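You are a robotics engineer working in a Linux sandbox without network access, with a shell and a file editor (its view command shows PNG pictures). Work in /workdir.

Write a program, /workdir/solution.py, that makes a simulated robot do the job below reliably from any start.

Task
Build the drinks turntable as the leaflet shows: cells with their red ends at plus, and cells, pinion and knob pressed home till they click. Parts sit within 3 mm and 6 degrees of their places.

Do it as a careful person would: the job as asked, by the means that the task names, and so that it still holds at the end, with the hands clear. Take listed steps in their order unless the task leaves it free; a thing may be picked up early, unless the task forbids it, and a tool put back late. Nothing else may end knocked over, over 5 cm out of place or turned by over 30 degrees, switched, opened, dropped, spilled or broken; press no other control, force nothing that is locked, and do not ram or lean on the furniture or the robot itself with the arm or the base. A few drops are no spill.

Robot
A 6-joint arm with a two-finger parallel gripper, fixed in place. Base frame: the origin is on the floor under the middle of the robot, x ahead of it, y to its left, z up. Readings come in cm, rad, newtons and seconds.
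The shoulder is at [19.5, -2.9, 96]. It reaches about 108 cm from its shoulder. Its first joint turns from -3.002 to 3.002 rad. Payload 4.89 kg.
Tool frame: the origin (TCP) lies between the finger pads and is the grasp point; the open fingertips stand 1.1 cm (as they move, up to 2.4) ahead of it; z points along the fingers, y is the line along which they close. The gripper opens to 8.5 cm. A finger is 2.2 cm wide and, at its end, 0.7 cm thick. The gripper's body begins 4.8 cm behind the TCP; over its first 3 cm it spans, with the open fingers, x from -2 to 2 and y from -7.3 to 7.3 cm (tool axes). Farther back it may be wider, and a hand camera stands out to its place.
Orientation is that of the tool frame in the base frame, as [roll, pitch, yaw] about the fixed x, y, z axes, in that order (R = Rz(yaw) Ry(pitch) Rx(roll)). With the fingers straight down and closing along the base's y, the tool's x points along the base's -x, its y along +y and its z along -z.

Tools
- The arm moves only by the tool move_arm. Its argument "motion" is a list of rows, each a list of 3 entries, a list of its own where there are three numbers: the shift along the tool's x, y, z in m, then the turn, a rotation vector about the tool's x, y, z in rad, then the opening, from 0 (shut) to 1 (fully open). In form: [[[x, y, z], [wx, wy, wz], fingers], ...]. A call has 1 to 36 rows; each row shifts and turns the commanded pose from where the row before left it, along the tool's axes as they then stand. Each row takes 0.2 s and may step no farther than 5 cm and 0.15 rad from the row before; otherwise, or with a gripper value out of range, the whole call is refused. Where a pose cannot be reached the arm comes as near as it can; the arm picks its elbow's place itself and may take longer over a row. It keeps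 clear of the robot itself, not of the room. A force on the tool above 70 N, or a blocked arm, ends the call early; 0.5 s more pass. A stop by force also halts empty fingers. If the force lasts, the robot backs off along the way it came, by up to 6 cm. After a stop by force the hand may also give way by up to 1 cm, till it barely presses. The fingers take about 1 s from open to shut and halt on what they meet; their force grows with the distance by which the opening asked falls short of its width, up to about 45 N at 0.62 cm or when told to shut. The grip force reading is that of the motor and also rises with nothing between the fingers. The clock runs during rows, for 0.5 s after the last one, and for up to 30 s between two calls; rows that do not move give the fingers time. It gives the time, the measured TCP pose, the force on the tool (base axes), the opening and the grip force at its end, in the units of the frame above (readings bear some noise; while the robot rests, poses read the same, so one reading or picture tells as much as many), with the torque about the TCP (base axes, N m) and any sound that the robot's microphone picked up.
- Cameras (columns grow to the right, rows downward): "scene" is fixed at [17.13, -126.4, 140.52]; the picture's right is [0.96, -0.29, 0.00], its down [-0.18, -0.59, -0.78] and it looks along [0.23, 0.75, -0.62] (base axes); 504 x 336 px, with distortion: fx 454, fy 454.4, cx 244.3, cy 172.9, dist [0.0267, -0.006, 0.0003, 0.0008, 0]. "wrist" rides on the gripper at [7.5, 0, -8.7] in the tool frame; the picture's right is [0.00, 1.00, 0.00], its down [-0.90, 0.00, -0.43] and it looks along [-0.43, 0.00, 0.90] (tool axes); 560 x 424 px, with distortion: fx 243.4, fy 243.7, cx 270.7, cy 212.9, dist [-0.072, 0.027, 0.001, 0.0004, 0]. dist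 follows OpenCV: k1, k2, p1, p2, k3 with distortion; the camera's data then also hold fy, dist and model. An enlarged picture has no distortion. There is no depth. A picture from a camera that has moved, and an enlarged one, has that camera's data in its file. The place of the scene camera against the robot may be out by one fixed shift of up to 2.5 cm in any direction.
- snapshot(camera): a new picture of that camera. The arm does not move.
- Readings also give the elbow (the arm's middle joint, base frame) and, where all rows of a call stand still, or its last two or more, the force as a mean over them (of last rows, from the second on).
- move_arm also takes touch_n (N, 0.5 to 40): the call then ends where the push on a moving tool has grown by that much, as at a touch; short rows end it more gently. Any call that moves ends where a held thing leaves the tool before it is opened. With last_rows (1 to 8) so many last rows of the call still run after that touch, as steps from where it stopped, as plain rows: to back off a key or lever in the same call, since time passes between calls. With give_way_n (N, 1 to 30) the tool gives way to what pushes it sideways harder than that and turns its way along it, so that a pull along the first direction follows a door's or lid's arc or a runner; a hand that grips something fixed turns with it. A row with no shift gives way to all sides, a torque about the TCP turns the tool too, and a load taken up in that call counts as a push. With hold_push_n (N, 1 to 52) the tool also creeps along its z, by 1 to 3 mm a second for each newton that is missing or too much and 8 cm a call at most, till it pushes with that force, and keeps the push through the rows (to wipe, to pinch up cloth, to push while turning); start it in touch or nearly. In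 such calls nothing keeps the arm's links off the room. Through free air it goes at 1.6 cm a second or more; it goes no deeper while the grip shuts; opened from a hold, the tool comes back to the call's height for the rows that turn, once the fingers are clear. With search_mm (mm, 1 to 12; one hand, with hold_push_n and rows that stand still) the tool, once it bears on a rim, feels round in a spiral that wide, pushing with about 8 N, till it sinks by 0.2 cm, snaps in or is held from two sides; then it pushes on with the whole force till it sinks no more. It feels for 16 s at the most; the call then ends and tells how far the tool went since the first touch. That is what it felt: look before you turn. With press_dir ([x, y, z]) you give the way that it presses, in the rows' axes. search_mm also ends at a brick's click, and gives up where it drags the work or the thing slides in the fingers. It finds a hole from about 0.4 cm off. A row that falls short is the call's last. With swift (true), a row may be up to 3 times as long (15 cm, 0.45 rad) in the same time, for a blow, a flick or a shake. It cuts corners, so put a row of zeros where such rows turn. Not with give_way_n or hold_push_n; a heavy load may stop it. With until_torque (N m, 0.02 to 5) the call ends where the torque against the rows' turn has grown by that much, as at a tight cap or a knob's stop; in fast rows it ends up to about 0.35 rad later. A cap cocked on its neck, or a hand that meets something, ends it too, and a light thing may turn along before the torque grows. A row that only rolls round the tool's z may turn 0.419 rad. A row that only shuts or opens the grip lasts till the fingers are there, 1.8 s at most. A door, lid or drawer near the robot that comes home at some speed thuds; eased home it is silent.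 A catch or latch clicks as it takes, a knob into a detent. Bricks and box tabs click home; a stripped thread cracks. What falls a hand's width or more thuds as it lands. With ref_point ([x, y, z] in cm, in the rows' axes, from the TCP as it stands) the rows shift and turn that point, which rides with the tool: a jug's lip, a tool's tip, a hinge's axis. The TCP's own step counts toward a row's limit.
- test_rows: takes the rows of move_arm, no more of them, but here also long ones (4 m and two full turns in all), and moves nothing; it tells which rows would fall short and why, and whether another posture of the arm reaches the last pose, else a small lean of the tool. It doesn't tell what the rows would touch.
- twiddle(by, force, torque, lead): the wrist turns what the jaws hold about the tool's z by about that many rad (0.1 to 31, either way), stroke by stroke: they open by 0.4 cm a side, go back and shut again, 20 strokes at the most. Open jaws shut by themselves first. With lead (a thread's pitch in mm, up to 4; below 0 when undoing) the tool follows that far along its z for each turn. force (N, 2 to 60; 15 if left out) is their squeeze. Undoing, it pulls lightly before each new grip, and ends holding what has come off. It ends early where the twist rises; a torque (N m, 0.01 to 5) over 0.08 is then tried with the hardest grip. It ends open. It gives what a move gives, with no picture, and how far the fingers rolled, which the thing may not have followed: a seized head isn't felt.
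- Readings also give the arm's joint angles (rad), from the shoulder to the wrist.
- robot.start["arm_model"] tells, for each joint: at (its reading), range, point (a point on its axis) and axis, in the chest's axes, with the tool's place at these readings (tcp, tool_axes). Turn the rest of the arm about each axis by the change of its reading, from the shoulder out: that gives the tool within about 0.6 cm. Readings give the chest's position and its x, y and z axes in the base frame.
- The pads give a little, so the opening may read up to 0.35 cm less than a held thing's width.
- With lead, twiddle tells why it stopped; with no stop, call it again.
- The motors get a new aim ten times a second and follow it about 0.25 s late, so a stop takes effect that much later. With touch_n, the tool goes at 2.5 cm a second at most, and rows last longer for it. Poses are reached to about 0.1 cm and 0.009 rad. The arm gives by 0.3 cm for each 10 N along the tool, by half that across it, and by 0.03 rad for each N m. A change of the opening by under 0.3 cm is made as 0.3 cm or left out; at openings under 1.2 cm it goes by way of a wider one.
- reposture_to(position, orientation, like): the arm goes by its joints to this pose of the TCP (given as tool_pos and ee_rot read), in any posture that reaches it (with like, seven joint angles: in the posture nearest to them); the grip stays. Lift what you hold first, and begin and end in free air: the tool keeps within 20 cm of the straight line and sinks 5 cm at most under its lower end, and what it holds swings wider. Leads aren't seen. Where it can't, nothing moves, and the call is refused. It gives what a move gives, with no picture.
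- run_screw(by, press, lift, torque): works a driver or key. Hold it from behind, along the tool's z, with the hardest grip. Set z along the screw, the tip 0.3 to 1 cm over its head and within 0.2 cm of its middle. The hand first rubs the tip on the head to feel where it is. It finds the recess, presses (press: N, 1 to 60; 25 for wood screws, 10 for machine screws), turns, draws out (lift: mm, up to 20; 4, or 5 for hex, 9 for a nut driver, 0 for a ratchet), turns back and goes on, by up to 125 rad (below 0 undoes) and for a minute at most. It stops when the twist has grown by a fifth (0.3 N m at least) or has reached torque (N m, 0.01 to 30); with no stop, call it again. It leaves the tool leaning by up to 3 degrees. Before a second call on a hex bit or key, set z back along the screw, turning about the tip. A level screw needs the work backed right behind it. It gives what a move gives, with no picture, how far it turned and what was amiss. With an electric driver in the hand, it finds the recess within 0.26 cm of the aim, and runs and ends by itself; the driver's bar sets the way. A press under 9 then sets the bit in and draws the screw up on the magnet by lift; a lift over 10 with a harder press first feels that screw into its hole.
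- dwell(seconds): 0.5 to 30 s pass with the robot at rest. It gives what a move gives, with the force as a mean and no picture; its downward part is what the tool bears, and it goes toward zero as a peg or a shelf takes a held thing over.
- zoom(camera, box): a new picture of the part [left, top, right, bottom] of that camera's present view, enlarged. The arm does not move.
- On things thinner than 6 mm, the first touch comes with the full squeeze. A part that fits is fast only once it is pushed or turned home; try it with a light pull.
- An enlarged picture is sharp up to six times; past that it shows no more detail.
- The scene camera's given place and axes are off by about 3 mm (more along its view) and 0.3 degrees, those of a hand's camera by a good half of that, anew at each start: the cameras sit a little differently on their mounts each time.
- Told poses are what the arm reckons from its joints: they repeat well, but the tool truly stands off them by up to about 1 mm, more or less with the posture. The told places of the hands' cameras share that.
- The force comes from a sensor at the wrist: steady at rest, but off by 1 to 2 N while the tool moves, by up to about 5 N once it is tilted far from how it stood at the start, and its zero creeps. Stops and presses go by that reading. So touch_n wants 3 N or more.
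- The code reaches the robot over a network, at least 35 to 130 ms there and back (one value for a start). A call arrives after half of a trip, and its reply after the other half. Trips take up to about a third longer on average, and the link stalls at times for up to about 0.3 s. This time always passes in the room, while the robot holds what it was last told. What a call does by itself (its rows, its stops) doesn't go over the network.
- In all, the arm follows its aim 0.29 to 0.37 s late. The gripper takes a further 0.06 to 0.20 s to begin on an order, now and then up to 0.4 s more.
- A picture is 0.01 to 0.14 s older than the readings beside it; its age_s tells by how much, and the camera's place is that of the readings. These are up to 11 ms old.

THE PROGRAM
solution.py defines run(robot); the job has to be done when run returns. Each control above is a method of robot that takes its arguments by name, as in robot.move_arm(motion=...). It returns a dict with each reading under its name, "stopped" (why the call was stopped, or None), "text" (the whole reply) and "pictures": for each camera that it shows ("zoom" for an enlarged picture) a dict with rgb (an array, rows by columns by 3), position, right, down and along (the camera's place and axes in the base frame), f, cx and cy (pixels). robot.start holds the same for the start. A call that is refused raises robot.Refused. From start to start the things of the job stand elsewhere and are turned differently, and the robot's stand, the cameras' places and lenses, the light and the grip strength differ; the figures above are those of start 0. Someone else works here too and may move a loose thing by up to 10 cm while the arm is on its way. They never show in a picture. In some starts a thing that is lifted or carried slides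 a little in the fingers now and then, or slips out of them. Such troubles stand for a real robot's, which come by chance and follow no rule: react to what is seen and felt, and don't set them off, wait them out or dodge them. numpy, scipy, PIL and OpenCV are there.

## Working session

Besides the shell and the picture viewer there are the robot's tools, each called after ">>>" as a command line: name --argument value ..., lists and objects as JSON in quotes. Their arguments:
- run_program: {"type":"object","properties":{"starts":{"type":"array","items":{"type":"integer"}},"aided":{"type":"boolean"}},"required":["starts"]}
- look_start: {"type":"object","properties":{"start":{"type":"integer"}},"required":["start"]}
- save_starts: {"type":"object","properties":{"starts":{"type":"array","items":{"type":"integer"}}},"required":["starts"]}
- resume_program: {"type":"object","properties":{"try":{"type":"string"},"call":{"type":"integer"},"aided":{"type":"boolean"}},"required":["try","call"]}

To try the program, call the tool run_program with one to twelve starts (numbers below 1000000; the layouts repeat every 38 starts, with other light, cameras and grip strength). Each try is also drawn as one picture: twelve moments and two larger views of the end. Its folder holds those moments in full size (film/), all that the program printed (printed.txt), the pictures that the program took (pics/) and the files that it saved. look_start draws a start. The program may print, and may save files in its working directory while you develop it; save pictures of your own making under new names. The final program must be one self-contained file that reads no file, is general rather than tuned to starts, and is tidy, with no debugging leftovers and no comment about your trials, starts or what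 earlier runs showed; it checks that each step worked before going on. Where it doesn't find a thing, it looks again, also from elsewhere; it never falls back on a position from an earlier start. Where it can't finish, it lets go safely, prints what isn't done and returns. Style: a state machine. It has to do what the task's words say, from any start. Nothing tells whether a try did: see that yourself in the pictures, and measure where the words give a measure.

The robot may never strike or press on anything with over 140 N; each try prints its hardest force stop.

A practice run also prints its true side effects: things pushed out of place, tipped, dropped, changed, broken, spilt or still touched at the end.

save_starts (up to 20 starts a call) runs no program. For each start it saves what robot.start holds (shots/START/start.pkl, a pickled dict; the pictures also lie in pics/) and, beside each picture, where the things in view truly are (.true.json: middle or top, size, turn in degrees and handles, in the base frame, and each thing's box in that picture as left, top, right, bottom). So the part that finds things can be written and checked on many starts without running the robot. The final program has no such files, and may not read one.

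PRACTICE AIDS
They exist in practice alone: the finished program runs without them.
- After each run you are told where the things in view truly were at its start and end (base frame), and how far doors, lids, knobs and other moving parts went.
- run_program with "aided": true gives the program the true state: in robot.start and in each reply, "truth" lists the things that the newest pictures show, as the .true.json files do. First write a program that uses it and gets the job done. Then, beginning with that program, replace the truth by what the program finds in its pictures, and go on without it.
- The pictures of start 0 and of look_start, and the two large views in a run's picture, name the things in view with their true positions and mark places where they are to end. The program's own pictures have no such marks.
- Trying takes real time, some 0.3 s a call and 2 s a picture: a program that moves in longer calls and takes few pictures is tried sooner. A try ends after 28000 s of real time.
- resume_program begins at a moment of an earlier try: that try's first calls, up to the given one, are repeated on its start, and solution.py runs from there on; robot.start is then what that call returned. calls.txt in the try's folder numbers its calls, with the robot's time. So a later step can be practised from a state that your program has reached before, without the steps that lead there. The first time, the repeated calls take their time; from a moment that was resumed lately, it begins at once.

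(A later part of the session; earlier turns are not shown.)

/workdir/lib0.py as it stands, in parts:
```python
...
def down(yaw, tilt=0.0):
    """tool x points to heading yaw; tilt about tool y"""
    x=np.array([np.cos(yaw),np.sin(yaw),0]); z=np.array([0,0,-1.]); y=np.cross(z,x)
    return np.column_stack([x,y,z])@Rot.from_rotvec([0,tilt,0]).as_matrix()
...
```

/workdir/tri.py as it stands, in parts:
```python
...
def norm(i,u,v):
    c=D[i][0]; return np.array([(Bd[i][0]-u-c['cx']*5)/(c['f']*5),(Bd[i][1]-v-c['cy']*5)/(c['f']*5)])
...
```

```bash
cd /workdir; python3 -c "
import pickle,numpy as np
from scipy.spatial.transform import Rotation as Rot
for i in (0,1,2,9,17,21,30):
    d=pickle.load(open(f'shots/{i}/start.pkl','rb')); w=d['pictures']['wrist']
    R=Rot.from_euler('xyz',d['ee_rot']).as_matrix()
    print(i,(R.T@(w['position']-d['tool_pos'])).round(2),(R.T@w['along']).round(4),(R.T@w['right']).round(4),w['dist'])
"
mkdir -p src; cat > src/a_geometry.py <<'EOF'
# ---------------------------------------------------------------- geometry (cm, rad)

UP = np.array([0.0, 0.0, 1.0])


def unit(v):
    v = np.asarray(v, float)
    return v / np.linalg.norm(v, axis=-1, keepdims=True)


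def wrap(angle):
    return (angle + np.pi) % (2 * np.pi) - np.pi


def level(heading):
    """The horizontal unit vector of a heading."""
    return np.array([np.cos(heading), np.sin(heading), 0.0])


def heading_of(v):
    return float(np.arctan2(v[1], v[0]))


def turn(rotvec):
    return Rotation.from_rotvec(rotvec).as_matrix()


def rotvec_of(matrix):
    return Rotation.from_matrix(matrix).as_rotvec()


def angle_between(a, b):
    return float(np.arctan2(np.linalg.norm(np.cross(a, b)), np.dot(a, b)))


def swing(a, b):
    """The rotation vector of the shortest turn that takes direction a to direction b."""
    axis = np.cross(a, b)
    if np.linalg.norm(axis) < 1e-9:
        return np.zeros(3) if np.dot(a, b) > 0 else np.pi * across(a)[0]
    return unit(axis) * angle_between(a, b)


def across(axis):
    """Two unit vectors that make a right-handed frame with the axis."""
    e1 = unit(np.cross(np.eye(3)[np.argmin(np.abs(axis))], axis))
    return e1, np.cross(axis, e1)


def flat_distance(a, b):
    return float(np.hypot(a[0] - b[0], a[1] - b[1]))


def hand_down(heading, pitch=0.0, roll=0.0):
    """Tool axes with the fingers down and the camera towards the heading.

    A positive pitch leans the fingertips towards the camera's side.
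    """
    x = level(heading)
    return np.column_stack([x, np.cross(-UP, x), -UP]) @ turn([0, pitch, 0]) @ turn([roll, 0, 0])


class Pose:
    """A place p with axes R (its columns)."""

    def __init__(self, p, R=None):
        self.p = np.array(p, float)
        self.R = np.eye(3) if R is None else np.array(R, float)

    def __call__(self, points):
        return np.asarray(points, float) @ self.R.T + self.p

    def __matmul__(self, other):
        return Pose(self(other.p), self.R @ other.R)

    def inverse(self):
        return Pose(-self.R.T @ self.p, self.R.T)

    def shifted(self, shift):
        return Pose(self.p + shift, self.R)

    def at_height(self, z):
        return Pose([self.p[0], self.p[1], z], self.R)

    @property
    def axis(self):
        return self.R[:, 2]

    @property
    def heading(self):
        return heading_of(self.R[:, 0])


def along_axis(p, axis):
    """A pose whose z lies along the axis."""
    return Pose(p, turn(swing(UP, unit(axis))))
EOF
cat > src/b_arm.py <<'EOF'
# ---------------------------------------------------------------- the arm

FULL_OPENING = 8.5
FINGER_HALF_WIDTH = 1.1
FINGER_THICKNESS = 0.7


def tip_reach(opening):
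    """How far the fingertips stand ahead of the TCP at this opening."""
    return float(np.interp(opening, [0, 1.2, 2.4, 3.5, 5.0, 7.0, 8.5],
                           [2.41, 2.44, 2.39, 2.30, 2.09, 1.63, 1.08]))


class Kinematics:
    """Tells which tool poses the arm can take with its wrist pointing down."""

    def __init__(self, start):
        model = start['arm_model']
        point, axis = np.array(model['point']), np.array(model['axis'])
        tool_z = np.array(model['tool_axes'][2])

        def in_plane(v):
            return np.linalg.norm(v - axis[1] * (v @ axis[1]))

        self.origin = point[0] + start['chest position']
        self.span = in_plane(point[3] - point[1]) + in_plane(point[4] - point[3])
        self.side = (point[5] - point[0]) @ axis[1]
        self.wrist = abs((point[6] - point[5]) @ axis[5])
        self.hand = (np.array(model['tcp']) - point[5]) @ tool_z
        self.roll_limit = model['range'][6][1]

    def solve(self, pose):
        """The arm's stretch (cm), the heading of its plane and the last joint's angle."""
        centre = pose.p - self.hand * pose.axis - self.origin
        radius = max(np.hypot(*centre[:2]), self.side + 1)
        plane = heading_of(centre) - np.arcsin(self.side / radius)
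        normal = level(plane + np.pi / 2)
        inward = unit(np.cross(pose.axis, normal)) * -1
        stretch = np.linalg.norm(centre + self.wrist * inward - self.side * normal)
        x = pose.R[:, 0]
        roll = np.arctan2(np.cross(inward, x) @ pose.axis, inward @ x)
        return stretch, plane, roll

    def can_reach(self, pose, spare=0.5):
        stretch, _, roll = self.solve(pose)
        return 24 < stretch < self.span - spare and abs(roll) < self.roll_limit - 0.12

    def towards_robot(self, point):
        """The heading at which the last joint stands in the middle of its range."""
        return self.solve(Pose(point, hand_down(0)))[1] + np.pi

    def split(self, pose):
        """A tool's axes as a lean and a heading that is unwrapped like the last joint."""
        lean = swing(-UP, pose.axis)
        heading = heading_of(turn(-lean) @ pose.R[:, 0])
        _, plane, roll = self.solve(pose)
        middle = plane + np.pi - roll
        return lean, middle + wrap(heading - middle)


class Arm:
    """Moves the tool to poses in the base frame and keeps the latest readings."""

    def __init__(self, robot):
        self.robot = robot
        self.kinematics = Kinematics(robot.start)
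        self.reading = robot.start
        self.aim = self.pose
        self.width = FULL_OPENING
        self.heard = ''

    @property
    def pose(self):
        axes = Rotation.from_euler('xyz', self.reading['ee_rot']).as_matrix()
        return Pose(self.reading['tool_pos'], axes)

    @property
    def force(self):
        return np.array(self.reading['contact_force'], float)

    @property
    def opening(self):
        return self.reading['opening']

    def line(self, start, goal, step=4.0, turn_step=0.13):
        """Poses on the straight line from start to goal, the last joint kept in its range."""
        lean0, heading0 = self.kinematics.split(start)
        lean1, heading1 = self.kinematics.split(goal)
        angle = abs(heading1 - heading0) + np.linalg.norm(lean1 - lean0)
        count = int(np.ceil(max(np.linalg.norm(goal.p - start.p) / step, angle / turn_step, 1e-6)))
        return [Pose(start.p + t * (goal.p - start.p),
                     turn(lean0 + t * (lean1 - lean0)) @ hand_down(heading0 + t * (heading1 - heading0)))
                for t in np.arange(1, count + 1) / count]

    def follow(self, poses, **options):
        """Sends the poses as rows. Returns why the arm stopped early, or None."""
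        fingers = float(np.clip(self.width / FULL_OPENING, 0, 1))
        for first in range(0, len(poses), 36):
            rows = []
            for pose in poses[first:first + 36]:
                step = self.aim.inverse() @ pose
                rows.append([(step.p / 100).tolist(), rotvec_of(step.R).tolist(), fingers])
                self.aim = pose
            self.reading = self.robot.move_arm(motion=rows, **options)
            self.heard += self.reading['text']
            if self.reading['stopped']:
                self.aim = self.pose
                return self.reading['stopped']
        return None

    def move(self, *goals, step=4.0, rest=0, **options):
        poses = [self.aim]
        for goal in goals:
            poses += self.line(poses[-1], goal, step)
        return self.follow(poses[1:] + [poses[-1]] * rest, **options)

    def rest(self, rows=2):
        return self.follow([self.aim] * rows)

    def set_fingers(self, width):
        self.width = width
        return self.rest(2)
EOF
cat > src/c_view.py <<'EOF'
# ---------------------------------------------------------------- pictures


class View:
    """A picture with its camera's pose and lens."""

    def __init__(self, picture, correction=None):
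        self.rgb = np.ascontiguousarray(picture['rgb'])
        axes = np.column_stack([picture[k] for k in ('right', 'down', 'along')])
        self.told = Pose(picture['position'], Rotation.from_matrix(axes).as_matrix())
        self.camera = self.told @ correction if correction else self.told
        self.focal = np.array([picture['f'], picture.get('fy', picture['f'])], float)
        self.centre = np.array([picture['cx'], picture['cy']], float)
        self.dist = np.array(picture.get('dist', np.zeros(5)), float)
        self.size = np.array(self.rgb.shape[1::-1])

    def project(self, points):
        """Pixels of points in the base frame; far outside the picture for those out of view."""
        q = (np.asarray(points, float) - self.camera.p) @ self.camera.R
        depth = np.maximum(q[..., 2], 1e-3)
        x, y = q[..., 0] / depth, q[..., 1] / depth
        if self.dist.any():
            k1, k2, p1, p2, k3 = self.dist
            r2 = np.minimum(x * x + y * y, 3.0)
            scale = 1 + r2 * (k1 + r2 * (k2 + r2 * k3))
            x, y = (x * scale + 2 * p1 * x * y + p2 * (r2 + 2 * x * x),
                    y * scale + p1 * (r2 + 2 * y * y) + 2 * p2 * x * y)
        return np.stack([x, y], -1) * self.focal + self.centre

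    def inside(self, pixels, margin=0):
        return np.all((pixels >= margin) & (pixels <= self.size - 1 - margin), axis=-1)

    def on_plane(self, pixel, z):
        """The point at height z that a pixel shows."""
        lens = np.array([[self.focal[0], 0, self.centre[0]], [0, self.focal[1], self.centre[1]], [0, 0, 1]])
        xy = cv2.undistortPoints(np.array([[pixel]], float), lens, self.dist).ravel()
        ray = self.camera.R @ [xy[0], xy[1], 1]
        return self.camera.p + ray * (z - self.camera.p[2]) / ray[2]

    def sample(self, pixels, image=None):
        """The image's values at an array (rows, columns, 2) of pixels."""
        pixels = np.clip(pixels, -1e4, 1e4).astype(np.float32)
        return cv2.remap(self.rgb if image is None else image, pixels[..., 0], pixels[..., 1],
                         cv2.INTER_LINEAR, borderMode=cv2.BORDER_REPLICATE)

    def scale_at(self, point):
        """Pixels to the centimetre at a point."""
        return self.focal[0] / max((point - self.camera.p) @ self.camera.axis, 1e-3)
EOF
cat > src/head.py <<'EOF'
import cv2
import numpy as np
from scipy.optimize import least_squares
from scipy.spatial.transform import Rotation

EOF
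cat src/head.py src/a_*.py src/b_*.py src/c_*.py > core.py; python3 -c "
from core import *
import pickle,json
for i in range(38):
    d=pickle.load(open(f'shots/{i}/start.pkl','rb')); K=Kinematics(d)
    P=Pose(d['tool_pos'],Rotation.from_euler('xyz',d['ee_rot']).as_matrix())
    T={t['name']:t for t in json.load(open(f'shots/{i}/pics/000_scene.true.json'))['things']}
    b=T['turntable base']; y=np.radians(b['yaw']); B=Pose(np.array(b['centre'])+2.6*level(y+np.pi/2),turn([0,0,y])); B.p[2]=76.8
    st=lambda p: round(K.solve(Pose(p,hand_down(0)))[0]-K.span,1)
    pl=np.array(T['turntable platter']['centre']); near=pl-9*unit([pl[0]-6,pl[1],0]); near[2]=79
    if i<2: print(K.span,K.side,K.wrist,K.hand,K.solve(P),d['joint angles'])
    r=[max(st(B([a*4.8,c*4.8,6])) for a in(1,-1) for c in (1,-1)),st(B([6,0,6])),max(st(B([0,c*4.7,6])) for c in (1,-1)),st(B([0,-12,6])),st(near)]
    if max(r)>-2: print(i,'over by: roller,pinion,cell,knob,platter',*r)
"
```

```text
0 [ 7.56  0.01 -8.64] [-4.304e-01  1.000e-04  9.027e-01] [7.e-04 1.e+00 3.e-04] [-0.072   0.027   0.001   0.0004  0.    ]
1 [ 7.41  0.03 -8.7 ] [-4.300e-01  8.000e-04  9.028e-01] [ 1.e-04  1.e+00 -8.e-04] [-0.072   0.027   0.001   0.0004  0.    ]
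2 [ 7.54 -0.04 -8.66] [-4.293e-01  2.000e-04  9.031e-01] [1.1e-03 1.0e+00 2.0e-04] [-0.072   0.027   0.001   0.0004  0.    ]
9 [ 7.59  0.02 -8.67] [-0.4292 -0.0013  0.9032] [-0.0013  1.      0.001 ] [-0.072   0.027   0.001   0.0004  0.    ]
17 [ 7.52 -0.03 -8.69] [-0.4309  0.0022  0.9024] [ 1.0e-04  1.0e+00 -2.4e-03] [-0.072   0.027   0.001   0.0004  0.    ]
21 [ 7.48  0.06 -8.69] [-4.286e-01  8.000e-04  9.035e-01] [-0.002   1.     -0.0019] [-0.072   0.027   0.001   0.0004  0.    ]
30 [ 7.54  0.02 -8.69] [-0.4299  0.0026  0.9029] [-1.e-04  1.e+00 -3.e-03] [-0.072   0.027   0.001   0.0004  0.    ]
81.69679208415482 13.396828 9.998874 24.200000000000003 (np.float64(61.23408303847212), np.float64(-1.7799548715361526), np.float64(-1.7815474892002583)) [-1.78, 0.244, 0.0, 1.449, 1.695, 1.571, -1.782]
81.70382120344505 13.405614 9.99401 24.204124999999998 (np.float64(51.958819830409304), np.float64(-1.8386958974868473), np.float64(-1.838288506308894)) [-1.838, 0.188, 0.0, 1.765, 1.953, 1.571, -1.838]
1 over by: roller,pinion,cell,knob,platter -5.4 -7.2 -9.3 -18.5 -0.8
6 over by: roller,pinion,cell,knob,platter 2.3 0.7 -1.7 -10.3 0.0
7 over by: roller,pinion,cell,knob,platter 0.8 -1.2 -2.9 -13.0 -0.0
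11 over by: roller,pinion,cell,knob,platter -10.3 -11.9 -14.2 -23.0 -1.7
17 over by: roller,pinion,cell,knob,platter -2.0 -4.5 -5.4 -16.9 -1.7
18 over by: roller,pinion,cell,knob,platter -4.4 -6.4 -8.1 -18.1 1.9
19 over by: roller,pinion,cell,knob,platter -9.2 -11.0 -13.1 -22.2 -1.0
25 over by: roller,pinion,cell,knob,platter -0.7 -3.5 -3.8 -16.4 -1.9
27 over by: roller,pinion,cell,knob,platter -3.8 -5.0 -8.1 -15.1 -0.5
31 over by: roller,pinion,cell,knob,platter -5.6 -7.5 -9.4 -19.0 -0.2
37 over by: roller,pinion,cell,knob,platter -4.7 -15.8 -8.2 -19.2 -0.7
```

```bash
cd /workdir; cat > exp_common.py <<'EOF'
import pickle
BASE=Pose([53.459,-58.498,76.76],turn([0,0,np.radians(-86.68)]))
SAVE={}
def show(a,t):
    r=a.reading; extra=[l for l in r['text'].split('\n') if not l.startswith(('time_s','tool_pos','ee_rot','contact','wrist_t','opening','grip_f','joint','elbow','chest'))]
    print(t,r['time_s'],r['tool_pos'],np.round(rotvec_of(a.pose.R@a.aim.R.T),3),r['contact_force'],r['wrist_torque'],r['opening'],r['grip_force'],'aimz %.2f'%a.aim.p[2],extra)
def zoomat(robot,P,k):
    v=View(robot.snapshot(camera='wrist')['pictures']['wrist']); u=v.project(P); h=v.size/k/2; u=np.clip(u,h,v.size-h)
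    return robot.zoom(camera='wrist',box=[*map(float,u-h),*map(float,u+h)])['pictures']['zoom']
def pick(a,robot,name,c,heading,tipz,w,wo):
    P=Pose([c[0],c[1],tipz+tip_reach(w)],hand_down(heading))
    a.width=wo
    a.move(a.aim.at_height(88),P.at_height(88),P.shifted(2*UP)); a.move(P,step=0.7,rest=1); show(a,'at '+name)
    a.set_fingers(0); show(a,'grip')
    SAVE[name+'_grip']=a.reading
    a.move(P.at_height(86),step=2,rest=1); show(a,'lifted')
    SAVE[name+'_hand']=(a.reading,zoomat(robot,a.pose([0,0,2]),4))
    return a.pose.p[:2]*0+np.array(SAVE[name+'_grip']['tool_pos'][:2])-c[:2]
def place(a,robot,name,c,heading,tipz,w,start,over,wo,off=(0,0)):
    P=Pose([c[0]+off[0],c[1]+off[1],tipz+tip_reach(w)],hand_down(heading))
    a.move(a.aim.at_height(88),P.at_height(88),P.shifted((start+0.6)*UP),rest=1); show(a,'over '+str(P.p.round(2)))
    SAVE[name+'_over']=(a.reading,zoomat(robot,a.pose([0,0,3]),4))
    for d in np.arange(start,-over,-0.15):
        st=a.move(P.shifted(d*UP),step=0.15); show(a,' d %.2f'%(a.pose.p[2]-P.p[2]))
        if st or 'click' in a.reading['text']: break
    a.move(P.at_height(a.pose.p[2]),step=0.3); show(a,'relax')
    a.set_fingers(wo); show(a,'open')
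    a.move(a.aim.shifted(5*UP),step=1.5,rest=1)
    SAVE[name+'_after']=(a.reading,zoomat(robot,np.array([c[0],c[1],77.7]),4))
EOF
cat core.py exp_common.py > solution.py; cat >> solution.py <<'EOF'
def run(robot):
    a=Arm(robot); h=BASE.heading
    a.move(Pose([40,-50,100],hand_down(np.pi)))
    pick(a,robot,'cellA',np.array([41.1,-37.8]),np.radians(175),75.2-0.45,1.45,3.0)
    place(a,robot,'cellA',BASE([0,4.7,0]),h,76.76+1.025-0.45,1.45,1.5,2.0,2.2)
    pick(a,robot,'cellB',np.array([50.3,-35.5]),np.radians(184),75.2-0.45,1.45,3.0)
    place(a,robot,'cellB',BASE([0,-4.7,0]),h+np.pi,76.76+1.025-0.45,1.45,1.5,2.0,2.2)
    pick(a,robot,'pinion',np.array([34.73,-55.2]),np.pi,74.95,1.4,3.0)
    place(a,robot,'pinion',BASE([6,0,0]),h,76.76+0.95,1.4,1.35,2.0,2.2)
    pickle.dump(SAVE,open('save.pkl','wb'))
EOF
```

```text
(no output)
```

>>> run_program --starts '[0]' --aided true

```text
start 0: the program ran to its end; ended at 136 s after 114 calls; force stops 4, the hardest at 70 N; side effects: none; picture: runs/009_start0/film.png
truly, at the start (base frame, cm): turntable base middle [50.9, -58.7, 76.4], turned -87.0 degrees; large gear middle [32.5, -43.5, 75.2], turned -51.0 degrees; blue gear middle [28.0, -56.3, 75.0], turned -25.0 degrees; orange roller middle [42.3, -42.7, 75.5], turned 178.0 degrees; orange roller middle [47.8, -42.9, 75.5], turned -2.0 degrees; orange roller middle [53.5, -43.2, 75.5], turned 178.0 degrees; orange roller middle [59.1, -43.4, 75.5], turned 178.0 degrees; turntable platter middle [47.1, -83.2, 75.6], turned 177.0 degrees; brass pinion middle [34.7, -55.2, 75.0], turned -37.0 degrees; speed knob middle [30.2, -63.3, 75.0], turned 110.0 degrees; battery cell middle [41.1, -37.8, 75.2], turned 175.0 degrees; battery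 cell middle [50.3, -35.5, 75.2], turned 4.0 degrees
truly, at the end (base frame, cm): turntable base middle [50.8, -58.5, 76.4], turned -87.0 degrees; large gear middle [32.5, -43.5, 75.2], turned -51.0 degrees; blue gear middle [28.0, -56.3, 75.0], turned -25.0 degrees; orange roller middle [42.3, -42.7, 75.5], turned 178.0 degrees; orange roller middle [47.8, -42.9, 75.5], turned -2.0 degrees; orange roller middle [53.5, -43.2, 75.5], turned 178.0 degrees; turntable platter middle [47.1, -83.2, 75.6], turned 177.0 degrees; brass pinion middle [53.7, -64.3, 78.0], turned 63.0 degrees; speed knob middle [30.2, -63.3, 75.0], turned 110.0 degrees; battery cell middle [58.1, -58.0, 77.9], turned -87.0 degrees; battery cell middle [48.7, -58.6, 77.9], turned -87.0 degrees; leaflet middle [77.2, -62.1, 87.3], turned -91.0 degrees; parts board middle [50.8, -39.0, 74.3], turned -92.0 degrees; carton inner wall middle [41.5, -22.9, 74.1], turned to 0.0 degrees (shut 90.0, open 0.0)
truly, parts that move: carton inner wall turns from 90 (shut) to 0 (open) degrees: 0 at the start, 0 to 0 on the way, 0 at the end; carton wall top turns from 90 (shut) to 0 (open) degrees: 0 at the start, 0 to 0 on the way, 0 at the end; carton front wall turns from 90 (shut) to 0 (open) degrees: -0 at the start, -0 to -0 on the way, -0 at the end; carton right front ear turns from 90 (shut) to 0 (open) degrees: 0 at the start, 0 to 0 on the way, 0 at the end; carton left front ear turns from 90 (shut) to 0 (open) degrees: 0 at the start, 0 to 0 on the way, 0 at the end
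[-1.4, -0.9, 23.7] [0.12, 0.09, 0.0] 1.32 45.2 aimz 80.14 ['stops so far: 4, the hardest at 70 N']
 d 1.16 117.2 [53.89, -64.7, 81.3] [-0.014 -0.002 -0.003] [-1.7, -0.1, 25.2] [0.11, 0.09, 0.0] 1.32 44.5 aimz 79.99 ['stops so far: 4, the hardest at 70 N']
 d 1.16 118.1 [53.89, -64.71, 81.3] [-0.014 -0.002 -0.003] [-2.1, 0.5, 27.2] [0.11, 0.08, 0.0] 1.32 44.7 aimz 79.84 ['stops so far: 4, the hardest at 70 N']
 d 1.15 119.3 [53.89, -64.72, 81.29] [-0.012 -0.002 -0.004] [-2.2, 1.3, 31.0] [0.16, 0.13, 0.0] 1.32 44.5 aimz 79.69 ['stops so far: 4, the hardest at 70 N']
 d 1.15 120.2 [53.89, -64.73, 81.29] [-0.012 -0.002 -0.004] [-2.3, 1.6, 32.8] [0.2, 0.17, 0.0] 1.32 45.1 aimz 79.54 ['stops so far: 4, the hardest at 70 N']
 d 1.14 121.3 [53.94, -64.72, 81.28] [-0.012 -0.002 -0.004] [-2.6, 2.7, 36.5] [0.2, 0.21, 0.0] 1.32 44.4 aimz 79.39 ['stops so far: 4, the hardest at 70 N']
 d 1.14 122.5 [53.94, -64.72, 81.28] [-0.012 -0.002 -0.004] [-3.3, 3.0, 40.1] [0.32, 0.21, 0.0] 1.32 44.2 aimz 79.24 ['stops so far: 4, the hardest at 70 N']
 d 1.13 123.4 [53.94, -64.73, 81.27] [-0.012 -0.002 -0.004] [-3.5, 4.1, 42.1] [0.26, 0.21, 0.0] 1.32 45.1 aimz 79.09 ['stops so far: 4, the hardest at 70 N']
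 d 1.13 124.6 [53.94, -64.74, 81.27] [-0.012 -0.002 -0.004] [-4.0, 4.3, 46.0] [0.39, 0.23, -0.01] 1.32 45.2 aimz 78.94 ['stops so far: 4, the hardest at 70 N']
 d 1.13 125.5 [53.93, -64.74, 81.27] [-0.012 -0.002 -0.004] [-4.2, 4.9, 47.7] [0.39, 0.24, 0.0] 1.32 44.7 aimz 78.79 ['stops so far: 4, the hardest at 70 N']
 d 1.13 126.6 [53.93, -64.74, 81.27] [-0.016 -0.001 -0.004] [-4.9, 4.1, 51.2] [0.31, 0.31, 0.0] 1.32 45.1 aimz 78.64 ['stops so far: 4, the hardest at 70 N']
 d 1.13 127.5 [53.93, -64.74, 81.27] [-0.016 -0.001 -0.004] [-5.3, 4.1, 52.8] [0.39, 0.3, 0.01] 1.32 45.0 aimz 78.49 ['stops so far: 4, the hardest at 70 N']
 d 1.12 128.7 [53.93, -64.75, 81.26] [-0.016 -0.001 -0.004] [-5.9, 5.1, 56.5] [0.41, 0.31, 0.0] 1.32 45.2 aimz 78.34 ['stops so far: 4, the hardest at 70 N']
 d 1.12 129.8 [53.93, -64.75, 81.26] [-0.016 -0.001 -0.004] [-5.9, 5.1, 58.0] [0.47, 0.34, 0.0] 1.32 44.6 aimz 78.19 ['stops so far: 4, the hardest at 70 N']
relax 132.8 [53.83, -64.49, 81.18] [-0.005  0.001 -0.004] [-1.7, -0.7, 3.0] [0.0, 0.02, -0.01] 1.32 44.4 aimz 81.26 ['stops so far: 4, the hardest at 70 N']
open 134.1 [53.83, -64.49, 81.08] [-0.005  0.001  0.005] [-0.2, -0.1, 0.1] [0.0, -0.02, -0.01] 2.24 0.1 aimz 81.26 ['mean force: [-0.45, -0.23, 0.76]', 'stops so far: 4, the hardest at 70 N']
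```

```bash
cd /workdir; cut -c1-230 runs/009_start0/printed.txt | sed -e "s/'stops so far[^']*'//" | awk 'NR<=36 || /over|grip|at |relax|open|stopped|lick/' | head -70
cat > mont.py <<'EOF'
import pickle,sys,cv2,numpy as np
def mont(ims,cols,path,size=(560,424),labels=None):
    ims=[cv2.resize(np.ascontiguousarray(i),size,interpolation=cv2.INTER_AREA) for i in ims]
    if labels:
        for i,l in zip(ims,labels): cv2.putText(i,str(l),(4,14),0,0.5,(255,255,0),1,cv2.LINE_AA)
    while len(ims)%cols: ims.append(np.zeros_like(ims[0]))
    cv2.imwrite(path,np.vstack([np.hstack(ims[i:i+cols]) for i in range(0,len(ims),cols)])[:,:,::-1])
if __name__=='__main__':
    S=pickle.load(open(sys.argv[1],'rb')); K=[k for k,v in S.items() if isinstance(v,tuple) and (len(sys.argv)<3 or any(a in k for a in sys.argv[2:]))]
    mont([S[k][1]['rgb'] for k in K],3,'tmp/m.png',(448,340),labels=K)
EOF
python3 mont.py runs/009_start0/save.pkl
```

```text
at cellA 7.0 [41.12, -37.79, 77.13] [ 0.003 -0.003  0.004] [0.3, -0.1, 0.7] [0.02, 0.05, -0.02] 3.05 0.1 aimz 77.18 []
grip 8.7 [41.12, -37.79, 77.13] [ 0.003 -0.003  0.004] [0.2, -0.1, 0.6] [0.03, 0.03, -0.01] 1.4 44.7 aimz 77.18 ['mean force: [0.19, 0.11, 0.6]']
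lifted 10.6 [41.09, -37.77, 85.91] [ 0.003 -0.003  0.004] [0.3, 0.0, -0.1] [-0.03, 0.03, -0.02] 1.4 45.0 aimz 86.00 []
over [ 58.15 -58.23  79.76] 15.1 [58.11, -58.26, 81.73] [-0.     0.002 -0.002] [-0.1, -0.1, 0.2] [0.03, -0.03, -0.01] 1.4 44.5 aimz 81.86 []
 d 1.39 16.8 [58.14, -58.26, 81.15] [-0.     0.002 -0.002] [0.3, -0.1, 0.6] [0.02, 0.04, 0.0] 1.4 44.7 aimz 81.26 []
 d 1.26 18.0 [58.15, -58.27, 81.02] [-0.     0.002 -0.002] [-0.3, 0.1, 0.0] [-0.03, -0.04, -0.01] 1.4 45.0 aimz 81.11 []
 d 1.07 18.9 [58.13, -58.28, 80.83] [-0.     0.002 -0.002] [-0.2, 0.6, 0.2] [-0.1, -0.02, -0.01] 1.4 44.5 aimz 80.96 []
 d 0.94 20.0 [58.13, -58.29, 80.7] [-0.     0.002 -0.002] [-0.4, 0.0, 0.6] [-0.03, -0.06, -0.01] 1.4 44.6 aimz 80.81 []
 d 0.83 21.0 [58.12, -58.29, 80.59] [-0.     0.002 -0.002] [-0.5, 0.1, 0.6] [-0.03, -0.07, -0.02] 1.4 44.7 aimz 80.66 []
 d 0.71 22.1 [58.14, -58.29, 80.47] [-0.     0.002 -0.002] [0.7, 0.2, 1.6] [-0.01, -0.02, -0.02] 1.4 45.4 aimz 80.51 []
 d 0.63 23.3 [58.19, -58.27, 80.39] [-0.     0.002 -0.002] [0.7, 0.8, 3.9] [-0.06, -0.04, -0.02] 1.4 44.9 aimz 80.36 []
 d 0.54 24.2 [58.19, -58.28, 80.3] [-0.001 -0.001 -0.002] [2.4, 0.0, 5.5] [-0.05, -0.07, -0.01] 1.4 44.7 aimz 80.21 []
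 d 0.41 25.3 [58.2, -58.27, 80.17] [-0.002 -0.002 -0.002] [3.1, -0.7, 4.6] [0.01, -0.05, -0.02] 1.4 45.4 aimz 80.06 []
 d 0.31 26.3 [58.2, -58.26, 80.07] [-0.002 -0.001 -0.002] [2.2, -0.2, 5.7] [-0.01, -0.07, -0.02] 1.4 45.0 aimz 79.91 []
 d 0.10 27.4 [58.2, -58.26, 79.86] [-0.002 -0.001 -0.002] [2.7, -0.2, 4.4] [-0.04, -0.03, -0.02] 1.4 44.4 aimz 79.76 ['heard: snap']
 d 0.10 28.5 [58.2, -58.27, 79.86] [-0.002 -0.001 -0.002] [1.9, 0.3, 8.2] [0.08, -0.04, -0.01] 1.4 44.8 aimz 79.61 []
 d 0.09 29.5 [58.2, -58.27, 79.85] [ 0.    -0.002 -0.002] [1.8, 0.8, 9.9] [0.07, -0.02, -0.02] 1.4 45.2 aimz 79.46 []
 d 0.09 30.6 [58.2, -58.27, 79.85] [ 0.002 -0.001 -0.002] [1.4, 1.5, 14.1] [0.15, 0.02, -0.02] 1.4 44.5 aimz 79.31 []
 d 0.08 31.5 [58.2, -58.27, 79.84] [ 0.002 -0.001 -0.002] [1.0, 2.1, 15.7] [0.16, 0.01, -0.01] 1.4 45.5 aimz 79.16 []
 d 0.08 32.7 [58.2, -58.27, 79.84] [ 0.    -0.002 -0.002] [0.3, 3.0, 19.4] [0.19, 0.06, 0.0] 1.4 45.1 aimz 79.01 []
 d 0.08 33.8 [58.2, -58.27, 79.84] [-0.002 -0.002 -0.002] [-0.1, 3.8, 21.6] [0.17, 0.08, -0.02] 1.4 44.6 aimz 78.86 []
 d 0.07 34.7 [58.2, -58.27, 79.83] [-0.003 -0.002 -0.002] [-1.1, 5.0, 25.5] [0.16, 0.05, -0.01] 1.4 45.0 aimz 78.71 []
 d 0.07 35.9 [58.2, -58.27, 79.83] [-0.005 -0.002 -0.002] [-1.8, 5.8, 27.3] [0.15, 0.04, 0.0] 1.4 44.2 aimz 78.56 []
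 d -0.02 36.8 [58.23, -58.3, 79.74] [-0.005 -0.002 -0.002] [-2.4, 6.3, 29.9] [0.15, 0.03, -0.01] 1.4 44.8 aimz 78.41 []
 d -0.16 37.9 [58.21, -58.35, 79.6] [-0.007 -0.002 -0.002] [-2.1, 6.1, 30.0] [0.15, 0.08, 0.0] 1.4 44.6 aimz 78.26 []
 d -0.30 38.9 [58.22, -58.34, 79.46] [-0.007 -0.004 -0.002] [-2.0, 6.2, 29.9] [0.12, 0.09, -0.01] 1.4 44.6 aimz 78.11 []
 d -0.39 40.0 [58.22, -58.37, 79.37] [-0.009 -0.002 -0.002] [-2.4, 4.5, 30.5] [0.05, 0.09, 0.0] 1.4 45.0 aimz 77.96 []
 d -0.54 41.4 [58.2, -58.27, 79.22] [0. 0. 0.] [-6.5, 11.3, 19.3] [0.07, 0.17, -0.13] 1.4 44.3 aimz 79.22 [, 'stopped in row 2: the force on the tool passed its limit at 70 N (the readings are
relax 42.1 [58.23, -58.29, 79.22] [0. 0. 0.] [0.9, -0.1, 1.4] [0.06, -0.01, 0.0] 1.4 44.8 aimz 79.22 [, 'stopped in row 1: the force on the tool passed its limit at 70 N (the readings are from
open 43.8 [58.23, -58.29, 79.22] [-0.001 -0.    -0.   ] [-0.2, 0.0, -0.5] [-0.02, -0.01, -0.02] 2.27 0.0 aimz 79.22 ['mean force: [0.05, 0.04, 0.01]', ]
at cellB 51.4 [50.33, -35.53, 77.03] [-0.001 -0.005  0.002] [-0.3, 0.2, 0.4] [-0.05, -0.04, 0.01] 2.97 0.2 aimz 77.18 []
grip 53.1 [50.33, -35.53, 77.03] [-0.001 -0.005  0.002] [0.0, -0.2, 0.4] [-0.01, 0.0, 0.02] 1.43 45.3 aimz 77.18 ['mean force: [-0.21, 0.1, 0.49]', ]
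lifted 55.1 [50.3, -35.5, 85.86] [-0.001 -0.005  0.002] [0.2, 0.0, -0.7] [-0.01, 0.02, -0.01] 1.43 44.8 aimz 86.00 []
over [ 48.77 -58.77  79.76] 59.4 [48.76, -58.8, 81.81] [-0.002 -0.002  0.003] [0.0, 0.3, -0.1] [-0.04, 0.01, -0.02] 1.43 44.9 aimz 81.86 []
 d 1.41 61.1 [48.74, -58.79, 81.17] [-0.002 -0.002  0.003] [0.0, -0.1, -0.1] [0.0, 0.0, -0.01] 1.43 45.1 aimz 81.26 []
 d 1.24 62.2 [48.76, -58.78, 81.0] [-0.002 -0.002  0.003] [-0.6, -0.3, 0.2] [0.03, -0.09, 0.0] 1.43 44.9 aimz 81.11 []
 d -0.54 85.3 [48.72, -58.74, 79.22] [0. 0. 0.] [-7.4, 12.2, 19.3] [0.26, 0.02, 0.01] 1.4 44.5 aimz 79.22 [, 'stopped in row 2: the force on the tool passed its limit at 70 N (the readings are
relax 86.0 [48.72, -58.75, 79.22] [0. 0. 0.] [-5.0, 8.0, 12.0] [-0.01, -0.02, -0.04] 1.4 44.4 aimz 79.22 [, 'stopped in row 1: the force on the tool passed its limit at 70 N (the readings are 
open 89.0 [48.71, -58.73, 79.22] [-0.001  0.003  0.   ] [0.5, 0.2, -0.1] [-0.05, 0.08, -0.02] 2.27 0.1 aimz 79.22 ['mean force: [0.27, 0.03, 0.36]', ]
at pinion 96.6 [34.82, -55.26, 77.32] [ 0.     0.002 -0.002] [0.1, -0.1, 0.3] [0.0, 0.03, 0.0] 2.97 0.0 aimz 77.38 []
grip 98.3 [34.82, -55.26, 77.33] [ 0.     0.002 -0.002] [0.1, -0.3, 0.4] [0.0, 0.03, 0.0] 1.32 44.8 aimz 77.38 ['mean force: [0.29, -0.22, 0.55]', ]
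over [ 53.81 -64.49  80.14] 104.6 [53.89, -64.46, 81.98] [-0.005 -0.001 -0.004] [-0.2, -0.1, -0.2] [0.0, -0.02, 0.01] 1.32 45.3 aimz 82.09 []
relax 132.8 [53.83, -64.49, 81.18] [-0.005  0.001 -0.004] [-1.7, -0.7, 3.0] [0.0, 0.02, -0.01] 1.32 44.4 aimz 81.26 []
open 134.1 [53.83, -64.49, 81.08] [-0.005  0.001  0.005] [-0.2, -0.1, 0.1] [0.0, -0.02, -0.01] 2.24 0.1 aimz 81.26 ['mean force: [-0.45, -0.23, 0.76]', ]
```

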